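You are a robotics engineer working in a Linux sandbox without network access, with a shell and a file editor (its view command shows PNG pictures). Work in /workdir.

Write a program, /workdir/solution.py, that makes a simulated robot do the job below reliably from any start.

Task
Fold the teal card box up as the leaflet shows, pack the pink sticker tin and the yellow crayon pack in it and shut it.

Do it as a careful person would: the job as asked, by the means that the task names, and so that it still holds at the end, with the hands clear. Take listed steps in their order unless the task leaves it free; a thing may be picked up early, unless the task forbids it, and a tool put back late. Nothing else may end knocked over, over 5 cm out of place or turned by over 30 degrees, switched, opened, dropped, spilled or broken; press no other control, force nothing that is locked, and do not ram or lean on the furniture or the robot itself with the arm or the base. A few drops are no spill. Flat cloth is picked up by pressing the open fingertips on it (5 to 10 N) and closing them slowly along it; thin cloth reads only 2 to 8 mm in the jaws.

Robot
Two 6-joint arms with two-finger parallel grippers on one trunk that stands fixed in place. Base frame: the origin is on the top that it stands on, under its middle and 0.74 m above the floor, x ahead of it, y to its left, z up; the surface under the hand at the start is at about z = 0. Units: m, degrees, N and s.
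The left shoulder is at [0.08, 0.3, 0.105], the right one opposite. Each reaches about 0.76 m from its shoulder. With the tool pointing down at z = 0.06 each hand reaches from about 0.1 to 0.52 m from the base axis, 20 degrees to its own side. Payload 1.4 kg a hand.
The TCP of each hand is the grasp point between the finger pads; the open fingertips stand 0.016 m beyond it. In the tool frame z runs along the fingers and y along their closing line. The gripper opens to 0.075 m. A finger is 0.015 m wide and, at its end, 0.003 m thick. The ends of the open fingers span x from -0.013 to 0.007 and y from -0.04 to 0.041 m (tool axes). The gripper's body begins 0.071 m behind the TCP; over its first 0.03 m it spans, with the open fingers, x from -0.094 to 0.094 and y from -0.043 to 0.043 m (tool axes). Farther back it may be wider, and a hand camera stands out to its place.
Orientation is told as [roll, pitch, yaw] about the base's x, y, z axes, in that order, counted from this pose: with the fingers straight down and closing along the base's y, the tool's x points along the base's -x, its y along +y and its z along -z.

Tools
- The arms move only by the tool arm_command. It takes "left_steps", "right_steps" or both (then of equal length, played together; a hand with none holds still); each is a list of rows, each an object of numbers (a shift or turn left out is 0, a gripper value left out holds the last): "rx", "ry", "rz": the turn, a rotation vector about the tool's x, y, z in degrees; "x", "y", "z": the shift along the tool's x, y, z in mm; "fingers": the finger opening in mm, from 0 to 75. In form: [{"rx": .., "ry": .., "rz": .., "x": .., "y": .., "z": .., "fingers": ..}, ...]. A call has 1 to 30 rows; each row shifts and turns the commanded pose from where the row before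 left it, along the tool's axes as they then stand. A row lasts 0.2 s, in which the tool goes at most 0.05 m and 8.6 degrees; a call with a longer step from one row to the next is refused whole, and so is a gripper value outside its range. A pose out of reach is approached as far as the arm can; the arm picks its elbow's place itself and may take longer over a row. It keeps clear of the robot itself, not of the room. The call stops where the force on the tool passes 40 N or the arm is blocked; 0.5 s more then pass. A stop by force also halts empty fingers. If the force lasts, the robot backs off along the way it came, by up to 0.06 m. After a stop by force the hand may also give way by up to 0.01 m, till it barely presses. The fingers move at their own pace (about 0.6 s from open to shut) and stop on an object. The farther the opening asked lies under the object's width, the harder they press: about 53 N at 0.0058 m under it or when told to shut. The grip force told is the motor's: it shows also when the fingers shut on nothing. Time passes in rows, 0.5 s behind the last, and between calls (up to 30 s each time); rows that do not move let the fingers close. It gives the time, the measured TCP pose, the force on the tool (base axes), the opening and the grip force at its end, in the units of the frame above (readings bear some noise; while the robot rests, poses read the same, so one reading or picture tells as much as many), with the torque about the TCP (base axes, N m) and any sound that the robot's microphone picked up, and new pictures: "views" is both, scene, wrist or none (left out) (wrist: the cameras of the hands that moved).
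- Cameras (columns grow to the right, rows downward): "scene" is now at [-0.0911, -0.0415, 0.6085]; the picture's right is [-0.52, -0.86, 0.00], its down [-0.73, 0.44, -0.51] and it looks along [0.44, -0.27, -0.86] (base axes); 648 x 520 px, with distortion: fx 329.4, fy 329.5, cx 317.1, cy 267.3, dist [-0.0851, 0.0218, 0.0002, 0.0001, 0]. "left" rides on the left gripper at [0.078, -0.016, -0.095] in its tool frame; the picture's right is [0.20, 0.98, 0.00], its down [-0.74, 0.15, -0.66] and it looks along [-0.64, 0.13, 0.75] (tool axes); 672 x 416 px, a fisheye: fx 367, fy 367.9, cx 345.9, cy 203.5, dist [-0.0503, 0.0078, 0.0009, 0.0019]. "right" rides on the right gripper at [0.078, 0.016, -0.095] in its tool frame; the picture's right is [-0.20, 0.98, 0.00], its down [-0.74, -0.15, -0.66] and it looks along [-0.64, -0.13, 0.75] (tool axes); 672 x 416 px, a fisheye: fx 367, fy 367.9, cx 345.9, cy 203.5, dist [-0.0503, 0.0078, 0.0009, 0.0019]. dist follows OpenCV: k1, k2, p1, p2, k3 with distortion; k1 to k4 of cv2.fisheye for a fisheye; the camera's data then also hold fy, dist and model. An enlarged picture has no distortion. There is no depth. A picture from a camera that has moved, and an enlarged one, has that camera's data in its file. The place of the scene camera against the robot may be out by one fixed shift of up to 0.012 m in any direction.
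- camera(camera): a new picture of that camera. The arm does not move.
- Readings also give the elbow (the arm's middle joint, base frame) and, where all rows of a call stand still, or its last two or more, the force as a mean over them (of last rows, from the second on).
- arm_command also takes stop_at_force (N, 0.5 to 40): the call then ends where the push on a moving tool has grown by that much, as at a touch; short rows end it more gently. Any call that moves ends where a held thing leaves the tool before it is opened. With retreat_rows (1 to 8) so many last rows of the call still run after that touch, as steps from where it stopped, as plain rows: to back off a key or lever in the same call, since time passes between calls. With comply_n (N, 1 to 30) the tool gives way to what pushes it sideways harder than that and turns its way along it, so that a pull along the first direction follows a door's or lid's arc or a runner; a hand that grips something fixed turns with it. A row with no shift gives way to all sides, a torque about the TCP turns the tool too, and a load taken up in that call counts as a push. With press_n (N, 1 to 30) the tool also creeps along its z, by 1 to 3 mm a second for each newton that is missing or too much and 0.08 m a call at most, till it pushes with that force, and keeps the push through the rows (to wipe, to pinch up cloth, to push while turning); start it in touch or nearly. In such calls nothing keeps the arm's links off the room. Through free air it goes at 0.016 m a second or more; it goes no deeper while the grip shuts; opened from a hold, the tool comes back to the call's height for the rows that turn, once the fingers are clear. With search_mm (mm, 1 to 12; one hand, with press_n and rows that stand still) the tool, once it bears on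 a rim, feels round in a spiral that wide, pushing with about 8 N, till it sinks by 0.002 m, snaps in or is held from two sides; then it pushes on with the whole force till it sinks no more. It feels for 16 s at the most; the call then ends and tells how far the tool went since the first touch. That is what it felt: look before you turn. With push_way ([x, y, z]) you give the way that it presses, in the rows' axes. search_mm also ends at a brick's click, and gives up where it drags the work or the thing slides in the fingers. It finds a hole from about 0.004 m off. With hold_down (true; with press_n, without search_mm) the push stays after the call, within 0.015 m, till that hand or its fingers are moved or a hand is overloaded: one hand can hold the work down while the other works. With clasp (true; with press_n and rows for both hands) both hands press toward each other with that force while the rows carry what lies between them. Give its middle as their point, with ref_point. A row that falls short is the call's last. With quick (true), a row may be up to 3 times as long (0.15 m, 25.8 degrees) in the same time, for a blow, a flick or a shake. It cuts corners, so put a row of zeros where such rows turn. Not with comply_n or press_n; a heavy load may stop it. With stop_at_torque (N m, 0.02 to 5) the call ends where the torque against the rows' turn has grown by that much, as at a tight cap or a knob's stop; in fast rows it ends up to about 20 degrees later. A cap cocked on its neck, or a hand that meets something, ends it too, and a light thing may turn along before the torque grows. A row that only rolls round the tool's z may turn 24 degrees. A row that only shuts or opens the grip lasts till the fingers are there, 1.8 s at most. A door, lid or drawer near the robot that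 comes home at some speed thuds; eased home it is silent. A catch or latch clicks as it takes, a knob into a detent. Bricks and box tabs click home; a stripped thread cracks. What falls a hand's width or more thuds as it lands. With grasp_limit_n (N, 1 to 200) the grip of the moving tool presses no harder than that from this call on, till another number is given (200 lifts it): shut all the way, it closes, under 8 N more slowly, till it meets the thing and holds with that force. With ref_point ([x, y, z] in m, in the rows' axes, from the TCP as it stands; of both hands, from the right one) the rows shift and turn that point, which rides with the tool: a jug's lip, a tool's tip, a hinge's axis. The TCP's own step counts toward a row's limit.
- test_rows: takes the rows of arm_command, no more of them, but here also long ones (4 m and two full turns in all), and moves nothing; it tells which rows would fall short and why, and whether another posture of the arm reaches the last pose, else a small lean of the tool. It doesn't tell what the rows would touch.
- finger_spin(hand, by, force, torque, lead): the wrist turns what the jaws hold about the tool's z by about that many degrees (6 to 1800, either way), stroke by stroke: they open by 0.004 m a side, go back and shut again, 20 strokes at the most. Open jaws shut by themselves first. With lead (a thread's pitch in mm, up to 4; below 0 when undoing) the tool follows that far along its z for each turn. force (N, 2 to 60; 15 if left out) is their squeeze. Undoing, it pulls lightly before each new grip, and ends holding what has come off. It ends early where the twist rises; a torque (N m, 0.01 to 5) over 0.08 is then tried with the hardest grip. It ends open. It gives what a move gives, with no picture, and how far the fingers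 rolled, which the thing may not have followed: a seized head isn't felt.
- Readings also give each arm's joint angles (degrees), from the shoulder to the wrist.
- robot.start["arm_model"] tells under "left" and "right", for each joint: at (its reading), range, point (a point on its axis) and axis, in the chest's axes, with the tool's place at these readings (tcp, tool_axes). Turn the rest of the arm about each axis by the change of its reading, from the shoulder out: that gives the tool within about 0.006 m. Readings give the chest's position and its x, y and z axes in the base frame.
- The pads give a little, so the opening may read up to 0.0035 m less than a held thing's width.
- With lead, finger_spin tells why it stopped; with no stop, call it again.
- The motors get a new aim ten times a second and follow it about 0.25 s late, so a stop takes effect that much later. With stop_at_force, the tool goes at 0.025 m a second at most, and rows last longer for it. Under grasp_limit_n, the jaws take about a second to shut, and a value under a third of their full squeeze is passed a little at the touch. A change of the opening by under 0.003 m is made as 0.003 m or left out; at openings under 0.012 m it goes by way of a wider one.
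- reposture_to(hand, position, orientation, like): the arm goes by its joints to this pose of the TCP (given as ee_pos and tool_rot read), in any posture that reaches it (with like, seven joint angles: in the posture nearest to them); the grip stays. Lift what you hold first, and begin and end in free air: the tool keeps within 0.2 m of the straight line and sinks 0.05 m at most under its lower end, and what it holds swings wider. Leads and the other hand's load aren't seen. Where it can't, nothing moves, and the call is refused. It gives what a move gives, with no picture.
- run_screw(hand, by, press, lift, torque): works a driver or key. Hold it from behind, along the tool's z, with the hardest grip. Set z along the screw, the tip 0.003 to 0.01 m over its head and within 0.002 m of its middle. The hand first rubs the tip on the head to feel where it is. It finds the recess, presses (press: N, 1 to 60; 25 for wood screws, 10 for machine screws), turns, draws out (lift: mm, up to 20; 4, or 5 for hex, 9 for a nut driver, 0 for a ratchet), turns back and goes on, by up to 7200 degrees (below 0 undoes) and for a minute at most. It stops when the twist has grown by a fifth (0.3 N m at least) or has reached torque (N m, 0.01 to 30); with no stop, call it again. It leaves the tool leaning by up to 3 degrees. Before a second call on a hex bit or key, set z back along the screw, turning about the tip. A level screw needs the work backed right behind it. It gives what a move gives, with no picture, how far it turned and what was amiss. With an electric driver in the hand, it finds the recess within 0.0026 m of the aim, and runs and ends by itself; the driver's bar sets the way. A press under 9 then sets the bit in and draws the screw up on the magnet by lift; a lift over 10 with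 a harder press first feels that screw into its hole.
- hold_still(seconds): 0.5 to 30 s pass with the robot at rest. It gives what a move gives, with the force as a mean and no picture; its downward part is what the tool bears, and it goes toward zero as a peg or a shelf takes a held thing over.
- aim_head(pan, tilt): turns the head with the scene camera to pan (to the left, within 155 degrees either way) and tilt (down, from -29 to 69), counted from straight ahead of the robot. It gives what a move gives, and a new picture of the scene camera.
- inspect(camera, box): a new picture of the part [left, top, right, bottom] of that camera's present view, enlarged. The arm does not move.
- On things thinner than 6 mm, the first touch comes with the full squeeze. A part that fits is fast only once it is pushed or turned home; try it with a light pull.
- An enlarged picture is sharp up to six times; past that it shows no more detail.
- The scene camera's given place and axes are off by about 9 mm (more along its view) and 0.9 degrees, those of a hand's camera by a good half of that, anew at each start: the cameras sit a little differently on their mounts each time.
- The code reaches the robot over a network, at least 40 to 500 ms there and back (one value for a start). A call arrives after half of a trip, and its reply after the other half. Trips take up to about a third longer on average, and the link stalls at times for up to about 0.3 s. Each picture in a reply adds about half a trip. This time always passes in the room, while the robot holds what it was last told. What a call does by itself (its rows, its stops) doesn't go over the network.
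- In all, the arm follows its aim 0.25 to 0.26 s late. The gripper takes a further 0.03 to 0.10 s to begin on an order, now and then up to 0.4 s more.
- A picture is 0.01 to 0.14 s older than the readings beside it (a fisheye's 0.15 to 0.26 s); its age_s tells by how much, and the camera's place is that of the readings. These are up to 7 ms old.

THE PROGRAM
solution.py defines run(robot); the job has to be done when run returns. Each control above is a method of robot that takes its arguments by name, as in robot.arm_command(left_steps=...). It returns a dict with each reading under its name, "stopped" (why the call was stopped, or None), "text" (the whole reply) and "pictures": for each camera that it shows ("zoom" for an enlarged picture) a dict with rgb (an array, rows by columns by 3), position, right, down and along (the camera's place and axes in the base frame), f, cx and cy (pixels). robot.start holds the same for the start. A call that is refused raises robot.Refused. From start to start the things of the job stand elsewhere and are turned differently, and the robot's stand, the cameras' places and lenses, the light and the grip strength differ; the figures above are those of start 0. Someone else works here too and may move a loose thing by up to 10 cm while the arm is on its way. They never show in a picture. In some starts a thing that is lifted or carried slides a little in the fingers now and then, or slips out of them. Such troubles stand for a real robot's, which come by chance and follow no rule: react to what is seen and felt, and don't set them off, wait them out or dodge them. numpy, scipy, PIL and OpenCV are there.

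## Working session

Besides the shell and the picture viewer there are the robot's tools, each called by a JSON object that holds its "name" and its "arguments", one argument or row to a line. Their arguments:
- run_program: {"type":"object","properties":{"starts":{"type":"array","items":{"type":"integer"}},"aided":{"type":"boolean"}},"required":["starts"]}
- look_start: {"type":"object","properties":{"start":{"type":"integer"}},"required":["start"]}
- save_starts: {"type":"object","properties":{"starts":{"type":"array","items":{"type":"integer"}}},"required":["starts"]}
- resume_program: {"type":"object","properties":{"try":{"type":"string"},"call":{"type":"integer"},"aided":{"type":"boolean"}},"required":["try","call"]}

Start 0 reads:
time_s: 0.0
left_ee_pos: [0.399, 0.2977, 0.122]
left_tool_rot: [-0.2, -0.2, 0.1]
left_ft_force: [-0.8, 0.4, 0.3]
left_ft_torque: [0.03, 0.0, 0.01]
left_finger_gap: 0.0751
left_gripper_force: 0.0
left_joint angles: [0.2, 24.7, 0.0, 75.1, 80.0, 89.8, 0.4]
left_elbow: [0.19, 0.299, 0.345]
right_ee_pos: [0.1586, -0.5398, 0.1308]
right_tool_rot: [-0.6, 0.2, -0.2]
right_ft_force: [0.8, -0.7, -0.5]
right_ft_torque: [-0.01, 0.01, 0.02]
right_finger_gap: 0.0751
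right_gripper_force: 0.1
right_joint angles: [-59.0, 1.2, 0.0, 102.2, 76.3, 90.5, -58.8]
right_elbow: [0.0731, -0.3221, 0.369]
chest position: [-0.0, 0.0002, 0.1052]
chest axes: [[1.0, 0.0, 0.0], [0.0, 1.0, 0.0], [0.0, 0.0, 1.0]]
head pan, tilt: [-31.1, 59.0]
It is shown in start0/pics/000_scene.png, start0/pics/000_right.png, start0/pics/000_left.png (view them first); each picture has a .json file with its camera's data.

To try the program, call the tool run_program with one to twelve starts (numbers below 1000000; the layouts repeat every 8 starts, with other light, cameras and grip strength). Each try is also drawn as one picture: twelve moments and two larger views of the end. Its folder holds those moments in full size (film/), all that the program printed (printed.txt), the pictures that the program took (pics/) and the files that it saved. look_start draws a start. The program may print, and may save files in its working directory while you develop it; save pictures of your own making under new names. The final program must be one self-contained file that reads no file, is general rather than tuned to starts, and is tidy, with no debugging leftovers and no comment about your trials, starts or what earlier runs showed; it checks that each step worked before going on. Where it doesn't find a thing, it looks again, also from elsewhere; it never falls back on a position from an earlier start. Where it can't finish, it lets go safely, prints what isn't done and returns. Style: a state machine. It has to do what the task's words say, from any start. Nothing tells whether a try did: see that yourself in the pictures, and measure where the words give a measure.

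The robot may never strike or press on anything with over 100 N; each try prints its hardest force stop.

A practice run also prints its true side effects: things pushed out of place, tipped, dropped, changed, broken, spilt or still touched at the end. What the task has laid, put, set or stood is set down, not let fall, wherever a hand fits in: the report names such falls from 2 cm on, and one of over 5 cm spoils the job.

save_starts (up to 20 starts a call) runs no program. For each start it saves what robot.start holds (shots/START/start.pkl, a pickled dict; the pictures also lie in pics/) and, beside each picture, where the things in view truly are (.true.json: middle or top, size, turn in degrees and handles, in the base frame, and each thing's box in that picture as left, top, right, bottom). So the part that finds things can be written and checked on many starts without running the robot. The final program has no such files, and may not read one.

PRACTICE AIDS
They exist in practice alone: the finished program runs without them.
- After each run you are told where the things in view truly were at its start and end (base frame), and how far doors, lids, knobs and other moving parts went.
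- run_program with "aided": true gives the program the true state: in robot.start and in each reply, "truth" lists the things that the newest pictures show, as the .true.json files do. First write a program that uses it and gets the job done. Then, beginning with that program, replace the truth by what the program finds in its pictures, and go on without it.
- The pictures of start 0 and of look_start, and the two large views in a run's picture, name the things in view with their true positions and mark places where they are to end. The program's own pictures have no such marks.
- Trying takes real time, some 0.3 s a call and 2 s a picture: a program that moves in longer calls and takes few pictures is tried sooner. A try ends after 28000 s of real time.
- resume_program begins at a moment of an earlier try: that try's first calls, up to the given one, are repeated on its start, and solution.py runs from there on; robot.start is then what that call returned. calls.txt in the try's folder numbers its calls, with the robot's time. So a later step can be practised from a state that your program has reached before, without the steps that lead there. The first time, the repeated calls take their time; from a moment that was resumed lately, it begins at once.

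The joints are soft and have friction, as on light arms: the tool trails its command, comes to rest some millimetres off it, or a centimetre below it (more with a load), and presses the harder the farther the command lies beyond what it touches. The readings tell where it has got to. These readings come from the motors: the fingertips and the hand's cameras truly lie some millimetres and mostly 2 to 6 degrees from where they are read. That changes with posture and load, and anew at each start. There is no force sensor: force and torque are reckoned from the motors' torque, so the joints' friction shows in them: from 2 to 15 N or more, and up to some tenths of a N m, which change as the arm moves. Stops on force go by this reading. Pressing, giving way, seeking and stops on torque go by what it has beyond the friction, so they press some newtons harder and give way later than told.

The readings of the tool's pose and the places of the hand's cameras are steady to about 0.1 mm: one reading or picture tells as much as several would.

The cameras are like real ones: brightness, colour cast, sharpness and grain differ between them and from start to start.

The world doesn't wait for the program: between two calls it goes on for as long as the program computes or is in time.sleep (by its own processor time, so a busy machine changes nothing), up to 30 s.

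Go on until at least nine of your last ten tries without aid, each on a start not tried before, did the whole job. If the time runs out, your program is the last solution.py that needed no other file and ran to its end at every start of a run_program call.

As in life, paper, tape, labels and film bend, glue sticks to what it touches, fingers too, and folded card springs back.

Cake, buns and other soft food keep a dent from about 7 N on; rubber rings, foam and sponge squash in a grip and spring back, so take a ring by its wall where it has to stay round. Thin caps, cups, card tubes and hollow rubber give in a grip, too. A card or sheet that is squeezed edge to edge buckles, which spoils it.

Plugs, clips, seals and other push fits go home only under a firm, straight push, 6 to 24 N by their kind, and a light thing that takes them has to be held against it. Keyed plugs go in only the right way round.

```bash
cd /workdir; ls -laR . | head -50; cat start0/pics/*.json; nproc; free -g; python3 -V
```

```text
.:
total 16
drwxr-xr-x  4 agent agent 4096 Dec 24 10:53 .
drwxr-xr-x 22 root  root  4096 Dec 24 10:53 ..
drwxr-xr-x  2 agent agent 4096 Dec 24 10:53 pics
drwxr-xr-x  3 agent agent 4096 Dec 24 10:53 start0

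./pics:
total 8
drwxr-xr-x 2 agent agent 4096 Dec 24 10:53 .
drwxr-xr-x 4 agent agent 4096 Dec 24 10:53 ..

./start0:
total 12
drwxr-xr-x 3 agent agent 4096 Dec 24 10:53 .
drwxr-xr-x 4 agent agent 4096 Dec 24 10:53 ..
drwxr-xr-x 2 agent agent 4096 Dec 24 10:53 pics

./start0/pics:
total 1236
drwxr-xr-x 2 agent agent   4096 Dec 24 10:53 .
drwxr-xr-x 3 agent agent   4096 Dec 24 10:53 ..
-rw-r--r-- 1 agent agent    274 Jan  1  1970 000_left.json
-rw-r--r-- 1 agent agent 343479 Jan  1  1970 000_left.png
-rw-r--r-- 1 agent agent    276 Jan  1  1970 000_right.json
-rw-r--r-- 1 agent agent 389582 Jan  1  1970 000_right.png
-rw-r--r-- 1 agent agent    279 Jan  1  1970 000_scene.json
-rw-r--r-- 1 agent agent 507427 Jan  1  1970 000_scene.png
{"position": [0.3208, 0.2823, 0.2159], "right": [-0.2046, 0.9789, -0.0046], "down": [0.7355, 0.1568, 0.6592], "along": [0.6459, 0.1315, -0.752], "f": 367.0, "cx": 345.9, "cy": 203.5, "fy": 367.9, "dist": [-0.0503, 0.0078, 0.0009, 0.0019], "model": "fisheye", "age_s": 0.211}{"position": [0.081, -0.5231, 0.2258], "right": [0.2068, 0.9783, -0.0114], "down": [0.7408, -0.1489, 0.6551], "along": [0.6391, -0.1439, -0.7555], "f": 367.0, "cx": 345.9, "cy": 203.5, "fy": 367.9, "dist": [-0.0503, 0.0078, 0.0009, 0.0019], "model": "fisheye", "age_s": 0.173}{"position": [-0.0911, -0.0415, 0.6085], "right": [-0.5162, -0.8565, 0.0], "down": [-0.7343, 0.4425, -0.5147], "along": [0.4409, -0.2657, -0.8573], "f": 329.4, "cx": 317.1, "cy": 267.3, "fy": 329.5, "dist": [-0.0851, 0.0218, 0.0002, 0.0001, 0], "model": "radial", "age_s": 0.022}2
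               total        used        free      shared  buff/cache   available
Mem:               3           0           3           0           0           3
Swap:              0           0           0
Python 3.13.15
```

View /workdir/start0/pics/000_scene.png

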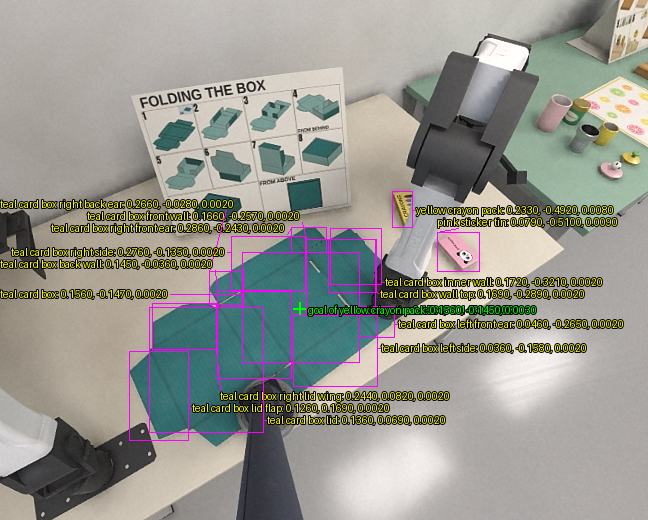

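View /workdir/start0/pics/000_right.png

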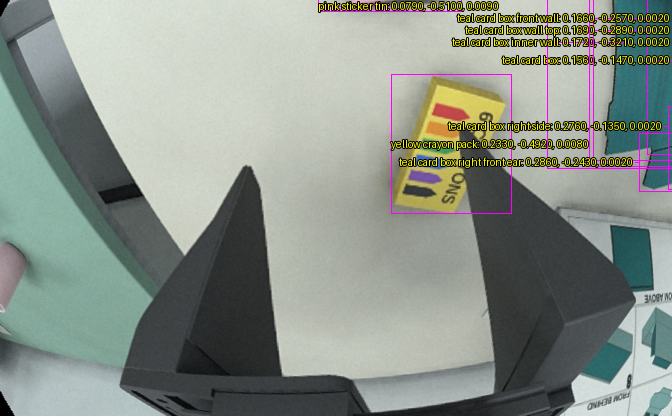

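View /workdir/start0/pics/000_left.png

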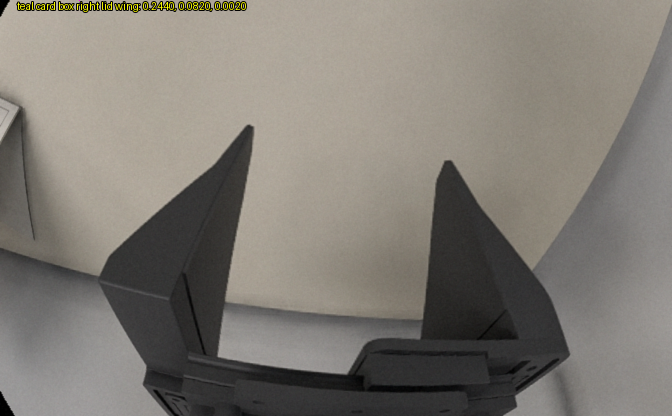

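{"name": "save_starts", "arguments": {
  "starts": [0,1,2,3,4,5,6,7,8,9,10,11,12,13,14,15]
}}

```text
shots/0: start.pkl, pics/000_scene.true.json, pics/000_right.true.json, pics/000_left.true.json
shots/1: start.pkl, pics/000_scene.true.json, pics/000_right.true.json, pics/000_left.true.json
shots/2: start.pkl, pics/000_scene.true.json, pics/000_right.true.json, pics/000_left.true.json
shots/3: start.pkl, pics/000_scene.true.json, pics/000_right.true.json, pics/000_left.true.json
shots/4: start.pkl, pics/000_scene.true.json, pics/000_right.true.json, pics/000_left.true.json
shots/5: start.pkl, pics/000_scene.true.json, pics/000_right.true.json, pics/000_left.true.json
shots/6: start.pkl, pics/000_scene.true.json, pics/000_right.true.json, pics/000_left.true.json
shots/7: start.pkl, pics/000_scene.true.json, pics/000_right.true.json, pics/000_left.true.json
shots/8: start.pkl, pics/000_scene.true.json, pics/000_right.true.json, pics/000_left.true.json
shots/9: start.pkl, pics/000_scene.true.json, pics/000_right.true.json, pics/000_left.true.json
shots/10: start.pkl, pics/000_scene.true.json, pics/000_right.true.json, pics/000_left.true.json
shots/11: start.pkl, pics/000_scene.true.json, pics/000_right.true.json, pics/000_left.true.json
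shots/12: start.pkl, pics/000_scene.true.json, pics/000_right.true.json, pics/000_left.true.json
shots/13: start.pkl, pics/000_scene.true.json, pics/000_right.true.json, pics/000_left.true.json
shots/14: start.pkl, pics/000_scene.true.json, pics/000_right.true.json, pics/000_left.true.json
shots/15: start.pkl, pics/000_scene.true.json, pics/000_right.true.json, pics/000_left.true.json
```

```bash
cd /workdir; ls -R shots/0; cat shots/0/pics/000_scene.true.json; python3 -c "
import pickle
d=pickle.load(open('shots/0/start.pkl','rb'))
for k,v in d.items():
    if k=='pictures': print({a:list(b) for a,b in v.items()})
    else: print(k,':',v)
"
```

```text
shots/0:
pics
start.pkl

shots/0/pics:
000_left.json
000_left.png
000_left.true.json
000_right.json
000_right.png
000_right.true.json
000_scene.json
000_scene.png
000_scene.true.json
{"time_s": 0.0, "things": [{"name": "teal card box", "centre": [0.156, -0.147, 0.002], "size": [0.183, 0.163, 0.003], "yaw": 5.0, "tilt": 0, "foot_top_z": [0.0, 0.003], "box": [242, 252, 359, 362]}, {"name": "pink sticker tin", "centre": [0.079, -0.51, 0.009], "size": [0.085, 0.054, 0.017], "yaw": -1.0, "tilt": 0, "foot_top_z": [0.0, 0.017], "box": [437, 232, 479, 271]}, {"name": "teal card box inside", "top": [0.156, -0.145, 0.003], "size": [0.156, 0.126], "yaw": 5.0}, {"name": "yellow crayon pack", "centre": [0.233, -0.492, 0.008], "size": [0.1, 0.05, 0.016], "yaw": -22.0, "tilt": 0, "foot_top_z": [0.0, 0.016], "box": [392, 191, 412, 227]}, {"name": "teal card box inner wall", "centre": [0.172, -0.321, 0.002], "handles": [[0.174, -0.342, 0.002]], "moves": "turns", "axis": [-1.0, -0.09, 0.0], "pivot": [0.17, -0.292, 0.002], "now": -0.0, "shut_open": [90.0, 0.0], "box": [330, 228, 381, 284]}, {"name": "teal card box wall top", "centre": [0.169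, -0.289, 0.002], "moves": "turns", "axis": [-1.0, -0.09, 0.0], "pivot": [0.169, -0.286, 0.002], "now": -0.0, "shut_open": [90.0, 0.0], "box": [328, 239, 376, 292]}, {"name": "teal card box right lid wing", "centre": [0.244, 0.082, 0.002], "handles": [[0.262, 0.098, 0.002]], "moves": "turns", "axis": [0.09, -1.0, 0.0], "pivot": [0.222, 0.077, 0.002], "now": 0.0, "shut_open": [90.0, 0.0], "box": [152, 303, 216, 349]}, {"name": "teal card box front wall", "centre": [0.166, -0.257, 0.002], "moves": "turns", "axis": [-1.0, -0.09, 0.0], "pivot": [0.164, -0.228, 0.002], "now": -0.0, "shut_open": [90.0, 0.0], "box": [306, 239, 375, 314]}, {"name": "teal card box left front ear", "centre": [0.046, -0.265, 0.002], "handles": [[0.059, -0.287, 0.002]], "moves": "turns", "axis": [-1.0, -0.09, 0.0], "pivot": [0.042, -0.236, 0.002], "now": -0.0, "shut_open": [90.0, 0.0], "box": [359, 306, 394, 337]}, {"name": "teal card box lid flap", "centre": [0.126, 0.169, 0.002], "handles": [[0.124, 0.186, 0.002]], "moves": "turns", "axis": [1.0, 0.09, 0.0], "pivot": [0.128, 0.145, 0.002], "now": 0.0, "shut_open": [90.0, 0.0], "box": [129, 351, 188, 440]}, {"name": "teal card box right front ear", "centre": [0.286, -0.243, 0.002], "handles": [[0.284, -0.265, 0.002]], "moves": "turns", "axis": [-1.0, -0.09, 0.0], "pivot": [0.284, -0.213, 0.002], "now": -0.0, "shut_open": [90.0, 0.0], "box": [291, 227, 326, 252]}, {"name": "teal card box lid", "centre": [0.136, 0.069, 0.002], "moves": "turns", "axis": [1.0, 0.09, 0.0], "pivot": [0.143, -0.008, 0.002], "now": 0.0, "shut_open": [90.0, 0.0], "box": [149, 307, 263, 432]}, {"name": "teal card box right back ear", "centre": [0.266, -0.028, 0.002], "handles": [[0.259, -0.006, 0.002]], "moves": "turns", "axis": [1.0, 0.09, 0.0], "pivot": [0.269, -0.057, 0.002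], "now": 0.0, "shut_open": [90.0, 0.0], "box": [209, 271, 243, 304]}, {"name": "teal card box left side", "centre": [0.036, -0.158, 0.002], "moves": "turns", "axis": [-0.09, 1.0, 0.0], "pivot": [0.065, -0.155, 0.002], "now": 0.0, "shut_open": [90.0, 0.0], "box": [293, 315, 377, 386]}, {"name": "teal card box back wall", "centre": [0.145, -0.036, 0.002], "moves": "turns", "axis": [1.0, 0.09, 0.0], "pivot": [0.148, -0.065, 0.002], "now": -0.0, "shut_open": [90.0, 0.0], "box": [217, 291, 291, 378]}, {"name": "teal card box right side", "centre": [0.276, -0.135, 0.002], "moves": "turns", "axis": [0.09, -1.0, 0.0], "pivot": [0.247, -0.138, 0.002], "now": -0.0, "shut_open": [90.0, 0.0], "box": [231, 236, 305, 290]}]}stopped : None
text : time_s: 0.0
left_ee_pos: [0.399, 0.2977, 0.122]
left_tool_rot: [-0.2, -0.2, 0.1]
left_ft_force: [-0.8, 0.4, 0.3]
left_ft_torque: [0.03, 0.0, 0.01]
left_finger_gap: 0.0751
left_gripper_force: 0.0
left_joint angles: [0.2, 24.7, 0.0, 75.1, 80.0, 89.8, 0.4]
left_elbow: [0.19, 0.299, 0.345]
right_ee_pos: [0.1586, -0.5398, 0.1308]
right_tool_rot: [-0.6, 0.2, -0.2]
right_ft_force: [0.8, -0.7, -0.5]
right_ft_torque: [-0.01, 0.01, 0.02]
right_finger_gap: 0.0751
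right_gripper_force: 0.1
right_joint angles: [-59.0, 1.2, 0.0, 102.2, 76.3, 90.5, -58.8]
right_elbow: [0.0731, -0.3221, 0.369]
chest position: [-0.0, 0.0002, 0.1052]
chest axes: [[1.0, 0.0, 0.0], [0.0, 1.0, 0.0], [0.0, 0.0, 1.0]]
head pan, tilt: [-31.1, 59.0]
time_s : 0.0
left_ee_pos : [0.399, 0.2977, 0.122]
left_tool_rot : [-0.2, -0.2, 0.1]
left_ft_force : [-0.8, 0.4, 0.3]
left_ft_torque : [0.03, 0.0, 0.01]
left_finger_gap : 0.0751
left_gripper_force : 0.0
left_joint angles : [0.2, 24.7, 0.0, 75.1, 80.0, 89.8, 0.4]
left_elbow : [0.19, 0.299, 0.345]
right_ee_pos : [0.1586, -0.5398, 0.1308]
right_tool_rot : [-0.6, 0.2, -0.2]
right_ft_force : [0.8, -0.7, -0.5]
right_ft_torque : [-0.01, 0.01, 0.02]
right_finger_gap : 0.0751
right_gripper_force : 0.1
right_joint angles : [-59.0, 1.2, 0.0, 102.2, 76.3, 90.5, -58.8]
right_elbow : [0.0731, -0.3221, 0.369]
chest position : [-0.0, 0.0002, 0.1052]
chest axes : [[1.0, 0.0, 0.0], [0.0, 1.0, 0.0], [0.0, 0.0, 1.0]]
head pan, tilt : [-31.1, 59.0]
{'scene': ['position', 'right', 'down', 'along', 'f', 'cx', 'cy', 'fy', 'dist', 'model', 'age_s', 'rgb'], 'right': ['position', 'right', 'down', 'along', 'f', 'cx', 'cy', 'fy', 'dist', 'model', 'age_s', 'rgb'], 'left': ['position', 'right', 'down', 'along', 'f', 'cx', 'cy', 'fy', 'dist', 'model', 'age_s', 'rgb']}
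arm_model : {'left': {'at': [0.23, 24.71, 0.0, 75.07, 79.98, 89.8, 0.35], 'range': [[-148.0, 173.0], [-88.0, 118.0], [0.0, 0.0], [2.0, 175.0], [-88.0, 88.0], [2.0, 178.0], [-118.0, 118.0]], 'point': [[0.06, 0.3, -0.0409], [0.08, 0.2999, 0.0], [0.08, 0.2999, 0.0], [0.1904, 0.2994, 0.2399], [0.442, 0.2984, 0.2574], [0.4818, 0.2983, 0.1835], [0.4425, 0.2983, 0.1481]], 'axis': [[0.0, 0.0, -1.0], [0.0041, 1.0, 0.0], [0.0, 0.0, 0.0], [0.0041, 1.0, 0.0], [0.0041, 1.0, 0.0], [1.0, -0.0041, 0.0042], [-0.0042, 0.0035, 1.0]], 'slides': [False, False, False, False, False, False, False], 'tcp': [0.399, 0.2978, 0.0169], 'tool_axes': [[-1.0, -0.0021, -0.0041], [-0.0021, 1.0, -0.0035], [0.0042, -0.0035, -1.0]]}, 'right': {'at': [-59.02, 1.17, 0.0, 102.16, 76.29, 90.52, -58.84], 'range': [[-148.0, 173.0], [-88.0, 118.0], [0.0, 0.0], [2.0, 175.0], [-88.0, 88.0], [2.0, 178.0], [-118.0, 118.0]], 'point': [[0.06, -0.3, -0.0409], [0.0703, -0.3171, 0.0], [0.0703, -0.3171, 0.0], [0.0731, -0.3217, 0.264], [0.2029, -0.538, 0.2659], [0.2235, -0.5723, 0.1921], [0.203, -0.5388, 0.1566]], 'axis': [[0.0, 0.0, 1.0], [0.8573, 0.5148, 0.0], [0.0, 0.0, 0.0], [0.8573, 0.5148, 0.0], [0.8573, 0.5148, 0.0], [-0.5148, 0.8573, -0.0066], [-0.0044, -0.0103, -0.9999]], 'slides': [False, False, False, False, False, False, False], 'tcp': [0.1584, -0.54, 0.0258], 'tool_axes': [[-1.0, 0.0032, 0.0043], [0.0032, 0.9999, -0.0104], [-0.0044, -0.0103, -0.9999]]}}
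```

```bash
cd /workdir; python3 -c "
from PIL import Image
ims=[Image.open(f'shots/{i}/pics/000_scene.png') for i in range(8)]
W,H=ims[0].size
for k in range(2):
    o=Image.new('RGB',(W*2,H*2))
    for i in range(4): o.paste(ims[k*4+i],((i%2)*W,(i//2)*H))
    o.save(f'/tmp/m{k}.png')
"; pip list 2>/dev/null
```

```text
(no output)
```

View /tmp/m0.png

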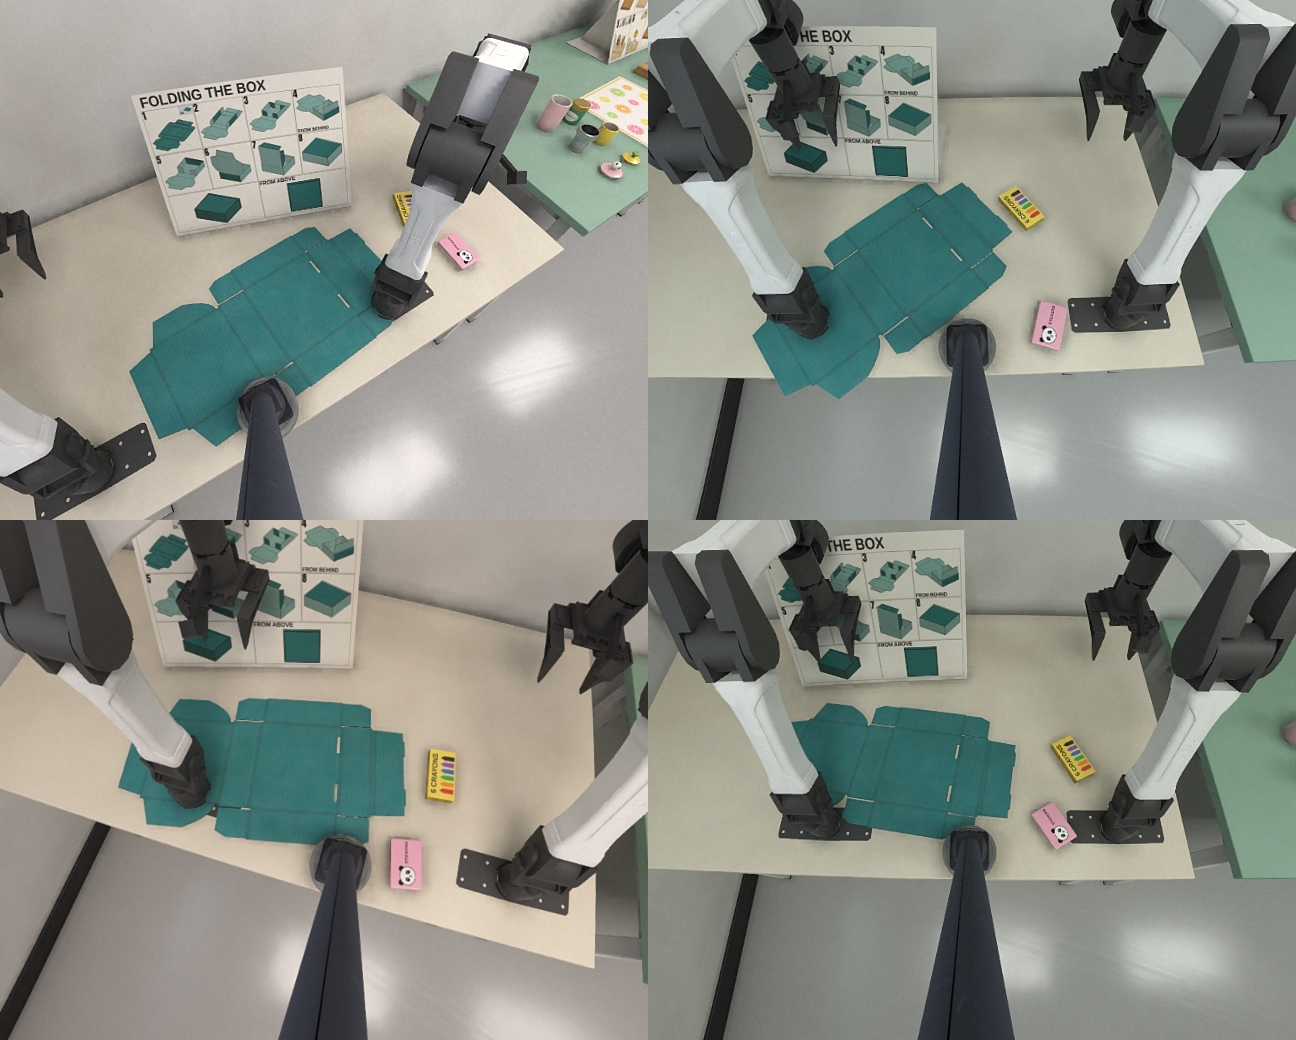

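View /tmp/m1.png

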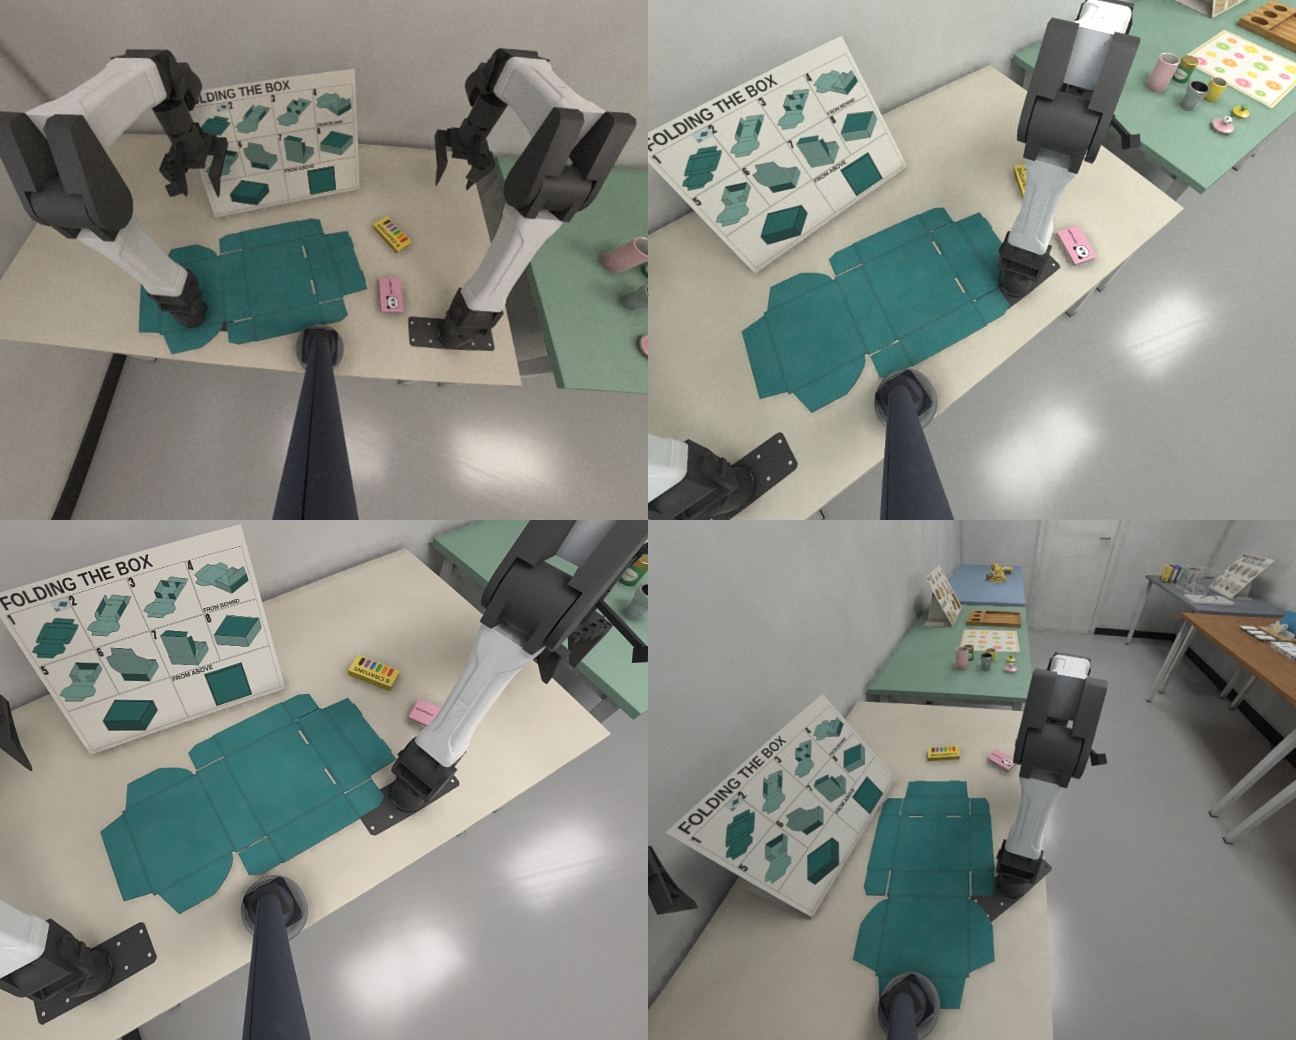

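```bash
cd /workdir; python3 -c "
import json,pickle,glob
for i in range(16):
    d=pickle.load(open(f'shots/{i}/start.pkl','rb'))
    T={}
    for f in glob.glob(f'shots/{i}/pics/*.true.json'):
        for t in json.load(open(f))['things']: T[t['name']]=t
    print(i,'head',d['head pan, tilt'],'L',d['left_ee_pos'],'R',d['right_ee_pos'],d['right_tool_rot'],d['chest position'],'f',d['pictures']['scene']['f'],d['pictures']['scene']['position'])
    for n in ['teal card box','teal card box inside','pink sticker tin','yellow crayon pack']:
        if n in T: print('    ',n,T[n].get('centre',T[n].get('top')),T[n]['size'],T[n]['yaw'])
    print('    ',[n for n in T if not n.startswith('teal')])
"
```

```text
0 head [-31.1, 59.0] L [0.399, 0.2977, 0.122] R [0.1586, -0.5398, 0.1308] [-0.6, 0.2, -0.2] [-0.0, 0.0002, 0.1052] f 329.4 [-0.0911 -0.0415  0.6085]
     teal card box [0.156, -0.147, 0.002] [0.183, 0.163, 0.003] 5.0
     teal card box inside [0.156, -0.145, 0.003] [0.156, 0.126] 5.0
     pink sticker tin [0.079, -0.51, 0.009] [0.085, 0.054, 0.017] -1.0
     yellow crayon pack [0.233, -0.492, 0.008] [0.1, 0.05, 0.016] -22.0
     ['pink sticker tin', 'yellow crayon pack']
1 head [-2.0, 66.5] L [0.3977, 0.298, 0.1316] R [0.3974, -0.2983, 0.1311] [0.1, 0.1, -0.1] [-0.0, -0.0001, 0.1051] f 315.8 [-0.0914 -0.0024  0.5987]
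     teal card box [0.189, 0.108, 0.002] [0.183, 0.163, 0.003] 38.0
     teal card box inside [0.188, 0.11, 0.003] [0.156, 0.126] 38.0
     pink sticker tin [0.04, -0.155, 0.009] [0.085, 0.054, 0.017] -18.0
     yellow crayon pack [0.303, -0.127, 0.008] [0.1, 0.05, 0.016] 34.0
     ['pink sticker tin', 'yellow crayon pack', 'card box leaflet']
2 head [16.9, 68.8] L [0.3052, 0.2978, 0.1463] R [0.3994, -0.2978, 0.1303] [0.2, -0.4, -0.1] [-0.0, -0.0003, 0.105] f 333.7 [-0.0979  0.0189  0.5961]
     teal card box [0.165, 0.125, 0.002] [0.183, 0.163, 0.003] 12.0
     teal card box inside [0.165, 0.127, 0.003] [0.156, 0.126] 12.0
     pink sticker tin [0.037, -0.107, 0.009] [0.085, 0.054, 0.017] 11.0
     yellow crayon pack [0.219, -0.141, 0.008] [0.1, 0.05, 0.016] 6.0
     ['pink sticker tin', 'yellow crayon pack', 'card box leaflet']
3 head [-0.3, 68.4] L [0.3991, 0.2978, 0.1228] R [0.3976, -0.2983, 0.1312] [0.1, 0.1, -0.2] [-0.0, -0.0001, 0.1051] f 304.9 [-9.440e-02 -3.000e-04  5.965e-01]
     teal card box [0.19, 0.111, 0.002] [0.183, 0.163, 0.003] -8.0
     teal card box inside [0.19, 0.113, 0.003] [0.156, 0.126] -8.0
     pink sticker tin [0.059, -0.168, 0.009] [0.085, 0.054, 0.017] 31.0
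     yellow crayon pack [0.21, -0.225, 0.008] [0.1, 0.05, 0.016] 27.0
     ['pink sticker tin', 'yellow crayon pack', 'card box leaflet']
4 head [5.0, 64.5] L [0.306, 0.2978, 0.144] R [0.3982, -0.2979, 0.1309] [0.2, 0.0, 0.0] [0.0001, -0.0001, 0.1051] f 272.3 [-0.0883  0.0063  0.6011]
     teal card box [0.175, 0.114, 0.002] [0.183, 0.163, 0.003] 18.0
     teal card box inside [0.175, 0.115, 0.003] [0.156, 0.126] 18.0
     pink sticker tin [0.141, -0.159, 0.009] [0.085, 0.054, 0.017] 3.0
     yellow crayon pack [0.315, -0.17, 0.008] [0.1, 0.05, 0.016] 39.0
     ['pink sticker tin', 'yellow crayon pack', 'card box leaflet']
5 head [-38.3, 62.2] L [0.3987, 0.298, 0.1333] R [0.1585, -0.5399, 0.1308] [-0.6, 0.3, -0.2] [0.0002, -0.0, 0.1051] f 339.6 [-0.1006 -0.0468  0.6041]
     teal card box [0.184, -0.14, 0.002] [0.183, 0.163, 0.003] -8.0
     teal card box inside [0.184, -0.138, 0.003] [0.156, 0.126] -8.0
     pink sticker tin [0.042, -0.456, 0.009] [0.085, 0.054, 0.017] -19.0
     yellow crayon pack [0.234, -0.498, 0.008] [0.1, 0.05, 0.016] -28.0
     ['pink sticker tin', 'yellow crayon pack', 'card box leaflet']
6 head [-29.6, 65.2] L [0.3996, 0.2978, 0.1127] R [0.0861, -0.6386, 0.1311] [-0.4, 0.1, -0.1] [0.0001, 0.0, 0.1048] f 354.0 [-0.0984 -0.035   0.6003]
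     teal card box [0.214, -0.122, 0.002] [0.183, 0.163, 0.003] 1.0
     teal card box inside [0.214, -0.12, 0.003] [0.156, 0.126] 1.0
     pink sticker tin [0.169, -0.439, 0.009] [0.085, 0.054, 0.017] 30.0
     yellow crayon pack [0.328, -0.404, 0.008] [0.1, 0.05, 0.016] 32.0
     ['pink sticker tin', 'yellow crayon pack', 'card box leaflet']
7 head [-37.1, 47.9] L [0.3003, 0.242, 0.1809] R [0.1579, -0.5389, 0.1309] [-0.3, 0.4, 0.0] [-0.0, 0.0001, 0.1049] f 282.6 [-0.0838 -0.0577  0.6257]
     teal card box [0.261, -0.219, 0.002] [0.183, 0.163, 0.003] 52.0
     teal card box inside [0.26, -0.218, 0.003] [0.156, 0.126] 52.0
     pink sticker tin [0.365, -0.549, 0.009] [0.085, 0.054, 0.017] 10.0
     yellow crayon pack [0.508, -0.425, 0.008] [0.1, 0.05, 0.016] 57.0
     ['pink sticker tin', 'yellow crayon pack', 'card box leaflet']
8 head [-38.9, 64.0] L [0.399, 0.2977, 0.1219] R [0.1583, -0.5401, 0.1308] [-0.6, 0.2, -0.2] [-0.0001, 0.0, 0.1051] f 312.9 [-0.1033 -0.0457  0.6018]
     teal card box [0.156, -0.147, 0.002] [0.183, 0.163, 0.003] 5.0
     teal card box inside [0.156, -0.145, 0.003] [0.156, 0.126] 5.0
     pink sticker tin [0.079, -0.51, 0.009] [0.085, 0.054, 0.017] -1.0
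     yellow crayon pack [0.233, -0.492, 0.008] [0.1, 0.05, 0.016] -22.0
     ['pink sticker tin', 'yellow crayon pack']
9 head [1.0, 67.1] L [0.3979, 0.298, 0.1314] R [0.3974, -0.298, 0.1312] [0.1, 0.2, -0.1] [-0.0, -0.0001, 0.105] f 363.5 [-0.0923  0.0012  0.5981]
     teal card box [0.189, 0.108, 0.002] [0.183, 0.163, 0.003] 38.0
     teal card box inside [0.188, 0.11, 0.003] [0.156, 0.126] 38.0
     pink sticker tin [0.04, -0.155, 0.009] [0.085, 0.054, 0.017] -18.0
     yellow crayon pack [0.303, -0.127, 0.008] [0.1, 0.05, 0.016] 34.0
     ['pink sticker tin', 'yellow crayon pack', 'card box leaflet']
10 head [2.9, 63.8] L [0.3055, 0.2977, 0.1464] R [0.3997, -0.2977, 0.1305] [0.2, -0.4, -0.1] [-0.0001, -0.0001, 0.1049] f 319.4 [-0.087   0.0037  0.602 ]
     teal card box [0.165, 0.125, 0.002] [0.183, 0.163, 0.003] 12.0
     teal card box inside [0.165, 0.127, 0.003] [0.156, 0.126] 12.0
     pink sticker tin [0.037, -0.107, 0.009] [0.085, 0.054, 0.017] 11.0
     yellow crayon pack [0.219, -0.141, 0.008] [0.1, 0.05, 0.016] 6.0
     ['pink sticker tin', 'yellow crayon pack', 'card box leaflet']
11 head [-0.9, 66.8] L [0.3989, 0.2977, 0.1227] R [0.3974, -0.2982, 0.1313] [0.0, 0.0, -0.1] [-0.0001, 0.0, 0.105] f 363.9 [-0.0918 -0.0011  0.5983]
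     teal card box [0.19, 0.111, 0.002] [0.183, 0.163, 0.003] -8.0
     teal card box inside [0.19, 0.113, 0.003] [0.156, 0.126] -8.0
     pink sticker tin [0.059, -0.168, 0.009] [0.085, 0.054, 0.017] 31.0
     yellow crayon pack [0.21, -0.225, 0.008] [0.1, 0.05, 0.016] 27.0
     ['pink sticker tin', 'yellow crayon pack', 'card box leaflet']
12 head [-11.1, 67.8] L [0.306, 0.2979, 0.1439] R [0.3982, -0.2977, 0.1309] [0.2, 0.0, 0.0] [-0.0, 0.0003, 0.1051] f 315.5 [-0.0948 -0.0128  0.5972]
     teal card box [0.175, 0.114, 0.002] [0.183, 0.163, 0.003] 18.0
     teal card box inside [0.175, 0.115, 0.003] [0.156, 0.126] 18.0
     pink sticker tin [0.141, -0.159, 0.009] [0.085, 0.054, 0.017] 3.0
     yellow crayon pack [0.315, -0.17, 0.008] [0.1, 0.05, 0.016] 39.0
     ['pink sticker tin', 'yellow crayon pack', 'card box leaflet']
13 head [-39.3, 62.9] L [0.3987, 0.2981, 0.1336] R [0.1587, -0.5398, 0.1309] [-0.5, 0.3, -0.2] [-0.0, 0.0, 0.105] f 312.2 [-0.1023 -0.0472  0.6032]
     teal card box [0.184, -0.14, 0.002] [0.183, 0.163, 0.003] -8.0
     teal card box inside [0.184, -0.138, 0.003] [0.156, 0.126] -8.0
     pink sticker tin [0.042, -0.456, 0.009] [0.085, 0.054, 0.017] -19.0
     yellow crayon pack [0.234, -0.498, 0.008] [0.1, 0.05, 0.016] -28.0
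     ['pink sticker tin', 'yellow crayon pack', 'card box leaflet']
14 head [-41.3, 52.5] L [0.3995, 0.2978, 0.1127] R [0.0863, -0.6384, 0.1308] [-0.4, 0.0, -0.2] [-0.0, 0.0001, 0.105] f 303.3 [-0.0926 -0.0591  0.6181]
     teal card box [0.214, -0.122, 0.002] [0.183, 0.163, 0.003] 1.0
     teal card box inside [0.214, -0.12, 0.003] [0.156, 0.126] 1.0
     pink sticker tin [0.169, -0.439, 0.009] [0.085, 0.054, 0.017] 30.0
     yellow crayon pack [0.328, -0.404, 0.008] [0.1, 0.05, 0.016] 32.0
     ['pink sticker tin', 'yellow crayon pack', 'card box leaflet']
15 head [-47.6, 54.3] L [0.3002, 0.242, 0.1808] R [0.1578, -0.5389, 0.1308] [-0.3, 0.4, 0.0] [0.0002, 0.0001, 0.105] f 299.7 [-0.1011 -0.0645  0.6154]
     teal card box [0.261, -0.219, 0.002] [0.183, 0.163, 0.003] 52.0
     teal card box inside [0.26, -0.218, 0.003] [0.156, 0.126] 52.0
     pink sticker tin [0.365, -0.549, 0.009] [0.085, 0.054, 0.017] 10.0
     yellow crayon pack [0.508, -0.425, 0.008] [0.1, 0.05, 0.016] 57.0
     ['pink sticker tin', 'yellow crayon pack', 'card box leaflet']
```

```bash
cd /workdir; cat > solution.py <<'E'
import numpy as np
from PIL import Image
def run(robot):
    print([a for a in dir(robot) if not a.startswith('_')])
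    r=robot.aim_head(pan=-10,tilt=45)
    print(r['text'])
    for b in ([150,60,290,172],[270,60,410,172],[150,150,290,262],[270,150,410,262]):
        pass
    r=robot.aim_head(pan=-31,tilt=59)
    for b in ([135,85,245,173],[240,70,350,158],[145,140,255,228],[240,125,350,213],[290,215,400,303],[130,290,260,394]):
        r=robot.inspect(camera='scene',box=b)
        print(r['text']); print({k:v for k,v in r['pictures']['zoom'].items() if k!='rgb'}, r['pictures']['zoom']['rgb'].shape)
E
```

```text
(no output)
```

{"name": "run_program", "arguments": {
  "starts": [0],
  "aided": true
}}

```text
start 0: the program ran to its end; ended at 6 s after 8 calls; force stops 0; side effects: none; picture: runs/002_start0/film.png
truly, at the start (base frame, m): teal card box middle [0.156, -0.147, 0.002], turned 5.0 degrees; pink sticker tin middle [0.079, -0.51, 0.009], turned -1.0 degrees; teal card box inside top [0.156, -0.145, 0.003], turned 5.0 degrees; yellow crayon pack middle [0.233, -0.492, 0.008], turned -22.0 degrees; teal card box inner wall middle [0.172, -0.321, 0.002], turned to -0.0 degrees (shut 90.0, open 0.0); teal card box wall top middle [0.169, -0.289, 0.002], turned to -0.0 degrees (shut 90.0, open 0.0); teal card box right lid wing middle [0.244, 0.082, 0.002], turned to 0.0 degrees (shut 90.0, open 0.0); teal card box front wall middle [0.166, -0.257, 0.002], turned to -0.0 degrees (shut 90.0, open 0.0); teal card box left front ear middle [0.046, -0.265, 0.002], turned to -0.0 degrees (shut 90.0, open 0.0); teal card box lid flap middle [0.126, 0.169, 0.002], turned to 0.0 degrees (shut 90.0, open 0.0); teal card box right front ear middle [0.286, -0.243, 0.002], turned to -0.0 degrees (shut 90.0, open 0.0); teal card box lid middle [0.136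, 0.069, 0.002], turned to 0.0 degrees (shut 90.0, open 0.0); teal card box right back ear middle [0.266, -0.028, 0.002], turned to 0.0 degrees (shut 90.0, open 0.0); teal card box left side middle [0.036, -0.158, 0.002], turned to 0.0 degrees (shut 90.0, open 0.0); teal card box back wall middle [0.145, -0.036, 0.002], turned to -0.0 degrees (shut 90.0, open 0.0); teal card box right side middle [0.276, -0.135, 0.002], turned to -0.0 degrees (shut 90.0, open 0.0)
truly, at the end (base frame, m): teal card box middle [0.156, -0.147, 0.002], turned 5.0 degrees; pink sticker tin middle [0.079, -0.51, 0.009], turned -1.0 degrees; teal card box inside top [0.156, -0.145, 0.003], turned 5.0 degrees; yellow crayon pack middle [0.233, -0.492, 0.008], turned -22.0 degrees; teal card box inner wall middle [0.172, -0.321, 0.002], turned to -0.0 degrees (shut 90.0, open 0.0); teal card box wall top middle [0.169, -0.289, 0.002], turned to -0.0 degrees (shut 90.0, open 0.0); teal card box right lid wing middle [0.244, 0.082, 0.002], turned to 0.0 degrees (shut 90.0, open 0.0); teal card box front wall middle [0.166, -0.257, 0.002], turned to -0.0 degrees (shut 90.0, open 0.0); teal card box left front ear middle [0.046, -0.265, 0.002], turned to -0.0 degrees (shut 90.0, open 0.0); teal card box lid flap middle [0.126, 0.169, 0.002], turned to 0.0 degrees (shut 90.0, open 0.0); teal card box right front ear middle [0.286, -0.243, 0.002], turned to -0.0 degrees (shut 90.0, open 0.0); teal card box lid middle [0.136, 0.069, 0.002], turned to 0.0 degrees (shut 90.0, open 0.0); teal card box right back ear middle [0.266, -0.028, 0.002], turned to 0.0 degrees (shut 90.0, open 0.0); teal card box left side middle [0.036, -0.158, 0.002], turned to 0.0 degrees (shut 90.0, open 0.0); teal card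 box back wall middle [0.145, -0.036, 0.002], turned to -0.0 degrees (shut 90.0, open 0.0); teal card box right side middle [0.276, -0.135, 0.002], turned to -0.0 degrees (shut 90.0, open 0.0)
truly, parts that move: teal card box inner wall turns from 90 (shut) to 0 (open) degrees: -0 at the start, -0 to -0 on the way, -0 at the end; teal card box wall top turns from 90 (shut) to 0 (open) degrees: -0 at the start, -0 to -0 on the way, -0 at the end; teal card box right lid wing turns from 90 (shut) to 0 (open) degrees: 0 at the start, 0 to 0 on the way, 0 at the end; teal card box front wall turns from 90 (shut) to 0 (open) degrees: -0 at the start, -0 to -0 on the way, -0 at the end; teal card box left front ear turns from 90 (shut) to 0 (open) degrees: -0 at the start, -0 to -0 on the way, -0 at the end; teal card box lid flap turns from 90 (shut) to 0 (open) degrees: 0 at the start, 0 to 0 on the way, 0 at the end; teal card box right front ear turns from 90 (shut) to 0 (open) degrees: -0 at the start, -0 to -0 on the way, -0 at the end; teal card box lid turns from 90 (shut) to 0 (open) degrees: 0 at the start, 0 to 0 on the way, 0 at the end
.4
left_ee_pos: [0.399, 0.2976, 0.122]
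left_tool_rot: [-0.2, -0.3, 0.1]
left_ft_force: [-0.2, -0.2, -1.0]
left_ft_torque: [-0.01, 0.02, 0.02]
left_finger_gap: 0.0751
left_gripper_force: 0.1
left_joint angles: [0.2, 24.7, 0.0, 75.1, 80.0, 89.8, 0.4]
left_elbow: [0.19, 0.299, 0.345]
right_ee_pos: [0.1585, -0.5399, 0.1308]
right_tool_rot: [-0.6, 0.3, -0.2]
right_ft_force: [0.3, 0.0, 0.2]
right_ft_torque: [0.0, -0.02, -0.01]
right_finger_gap: 0.0751
right_gripper_force: 0.1
right_joint angles: [-59.0, 1.2, 0.0, 102.2, 76.3, 90.5, -58.8]
right_elbow: [0.0731, -0.3221, 0.369]
chest position: [-0.0, 0.0002, 0.1052]
chest axes: [[1.0, 0.0, 0.0], [0.0, 1.0, 0.0], [0.0, 0.0, 1.0]]
head pan, tilt: [-10.1, 44.9]
5.40 times; it has an f, cx and cy of its own
{'position': array([-0.0909, -0.0414,  0.6086]), 'right': array([-0.5137, -0.858 ,  0.    ]), 'down': array([-0.7352,  0.4402, -0.5154]), 'along': array([ 0.4422, -0.2648, -0.8569]), 'f': 1779.5, 'cx': 1037.7, 'cy': 1034.4, 'age_s': 0.023} (520, 648, 3)
5.54 times; it has an f, cx and cy of its own
{'position': array([-0.0909, -0.0414,  0.6086]), 'right': array([-0.5137, -0.858 ,  0.    ]), 'down': array([-0.7352,  0.4402, -0.5154]), 'along': array([ 0.4422, -0.2648, -0.8569]), 'f': 1824.2, 'cx': 450.9, 'cy': 1130.5, 'age_s': 0.03} (520, 648, 3)
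5.59 times; it has an f, cx and cy of its own
{'position': array([-0.0909, -0.0414,  0.6086]), 'right': array([-0.5137, -0.858 ,  0.    ]), 'down': array([-0.7352,  0.4402, -0.5154]), 'along': array([ 0.4422, -0.2648, -0.8569]), 'f': 1841.3, 'cx': 996.4, 'cy': 738.5, 'age_s': 0.04} (520, 648, 3)
5.73 times; it has an f, cx and cy of its own
{'position': array([-0.0909, -0.0414,  0.6086]), 'right': array([-0.5137, -0.858 ,  0.    ]), 'down': array([-0.7352,  0.4402, -0.5154]), 'along': array([ 0.4422, -0.2648, -0.8569]), 'f': 1886.0, 'cx': 453.4, 'cy': 831.5, 'age_s': 0.037} (520, 648, 3)
5.85 times; it has an f, cx and cy of its own
{'position': array([-0.0909, -0.0414,  0.6086]), 'right': array([-0.5137, -0.858 ,  0.    ]), 'down': array([-0.7352,  0.4402, -0.5154]), 'along': array([ 0.4422, -0.2648, -0.8569]), 'f': 1928.6, 'cx': 158.9, 'cy': 308.7, 'age_s': 0.014} (520, 648, 3)
4.73 times; it has an f, cx and cy of its own
{'position': array([-0.0909, -0.0414,  0.6086]), 'right': array([-0.5137, -0.858 ,  0.    ]), 'down': array([-0.7352,  0.4402, -0.5154]), 'along': array([ 0.4422, -0.2648, -0.8569]), 'f': 1556.9, 'cx': 918.6, 'cy': -104.9, 'age_s': 0.034} (520, 648, 3)
```

```bash
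cd /workdir; ls runs/002_start0 runs/002_start0/*; head -c 600 runs/002_start0/printed.txt; cat runs/002_start0/calls.txt; python3 -c "
from PIL import Image
import glob
fs=sorted(glob.glob('runs/002_start0/pics/*zoom*.png'))
print(fs)
ims=[Image.open(f) for f in fs]
W,H=ims[0].size
o=Image.new('RGB',(W*2,H*2))
for i in range(4): o.paste(ims[i],((i%2)*W,(i//2)*H))
o.save('/tmp/m0.png')
o=Image.new('RGB',(W*2,H))
for i in range(2): o.paste(ims[i+4],((i%2)*W,0))
o.save('/tmp/m1.png')
"
```

```text
runs/002_start0/calls.txt
runs/002_start0/film.png
runs/002_start0/printed.txt
runs/002_start0/solution.py

runs/002_start0:
calls.txt
film
film.png
pics
printed.txt
solution.py

runs/002_start0/film:
00_0s.png
01_0s.png
02_1s.png
03_1s.png
04_1s.png
05_1s.png
06_3s.png
07_3s.png
08_3s.png
09_3s.png
10_6s.png
11_6s.png

runs/002_start0/pics:
000_left.json
000_left.png
000_right.json
000_right.png
000_scene.json
000_scene.png
001_scene.json
001_scene.png
002_scene.json
002_scene.png
003_zoom.json
003_zoom.png
004_zoom.json
004_zoom.png
005_zoom.json
005_zoom.png
006_zoom.json
006_zoom.png
007_zoom.json
007_zoom.png
008_zoom.json
008_zoom.png
['Refused', 'start']
time_s: 1.4
left_ee_pos: [0.399, 0.2976, 0.122]
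left_tool_rot: [-0.2, -0.3, 0.1]
left_ft_force: [-0.2, -0.2, -1.0]
left_ft_torque: [-0.01, 0.02, 0.02]
left_finger_gap: 0.0751
left_gripper_force: 0.1
left_joint angles: [0.2, 24.7, 0.0, 75.1, 80.0, 89.8, 0.4]
left_elbow: [0.19, 0.299, 0.345]
right_ee_pos: [0.1585, -0.5399, 0.1308]
right_tool_rot: [-0.6, 0.3, -0.2]
right_ft_force: [0.3, 0.0, 0.2]
right_ft_torque: [0.0, -0.02, -0.01]
right_finger_gap: 0.0751
right_gripper_force: 0.1
right_joint angles: [-59.0, 1.2, 0.0, 102.2, 76.3, 90.5, -58.8]
right_elbow: [0.0731, -0.3221, 1 1.4 s aim_head
2 3.1 s aim_head
3 3.5 s inspect
4 4.0 s inspect
5 4.5 s inspect
6 4.9 s inspect
7 5.3 s inspect
8 5.7 s inspect
['runs/002_start0/pics/003_zoom.png', 'runs/002_start0/pics/004_zoom.png', 'runs/002_start0/pics/005_zoom.png', 'runs/002_start0/pics/006_zoom.png', 'runs/002_start0/pics/007_zoom.png', 'runs/002_start0/pics/008_zoom.png']
```

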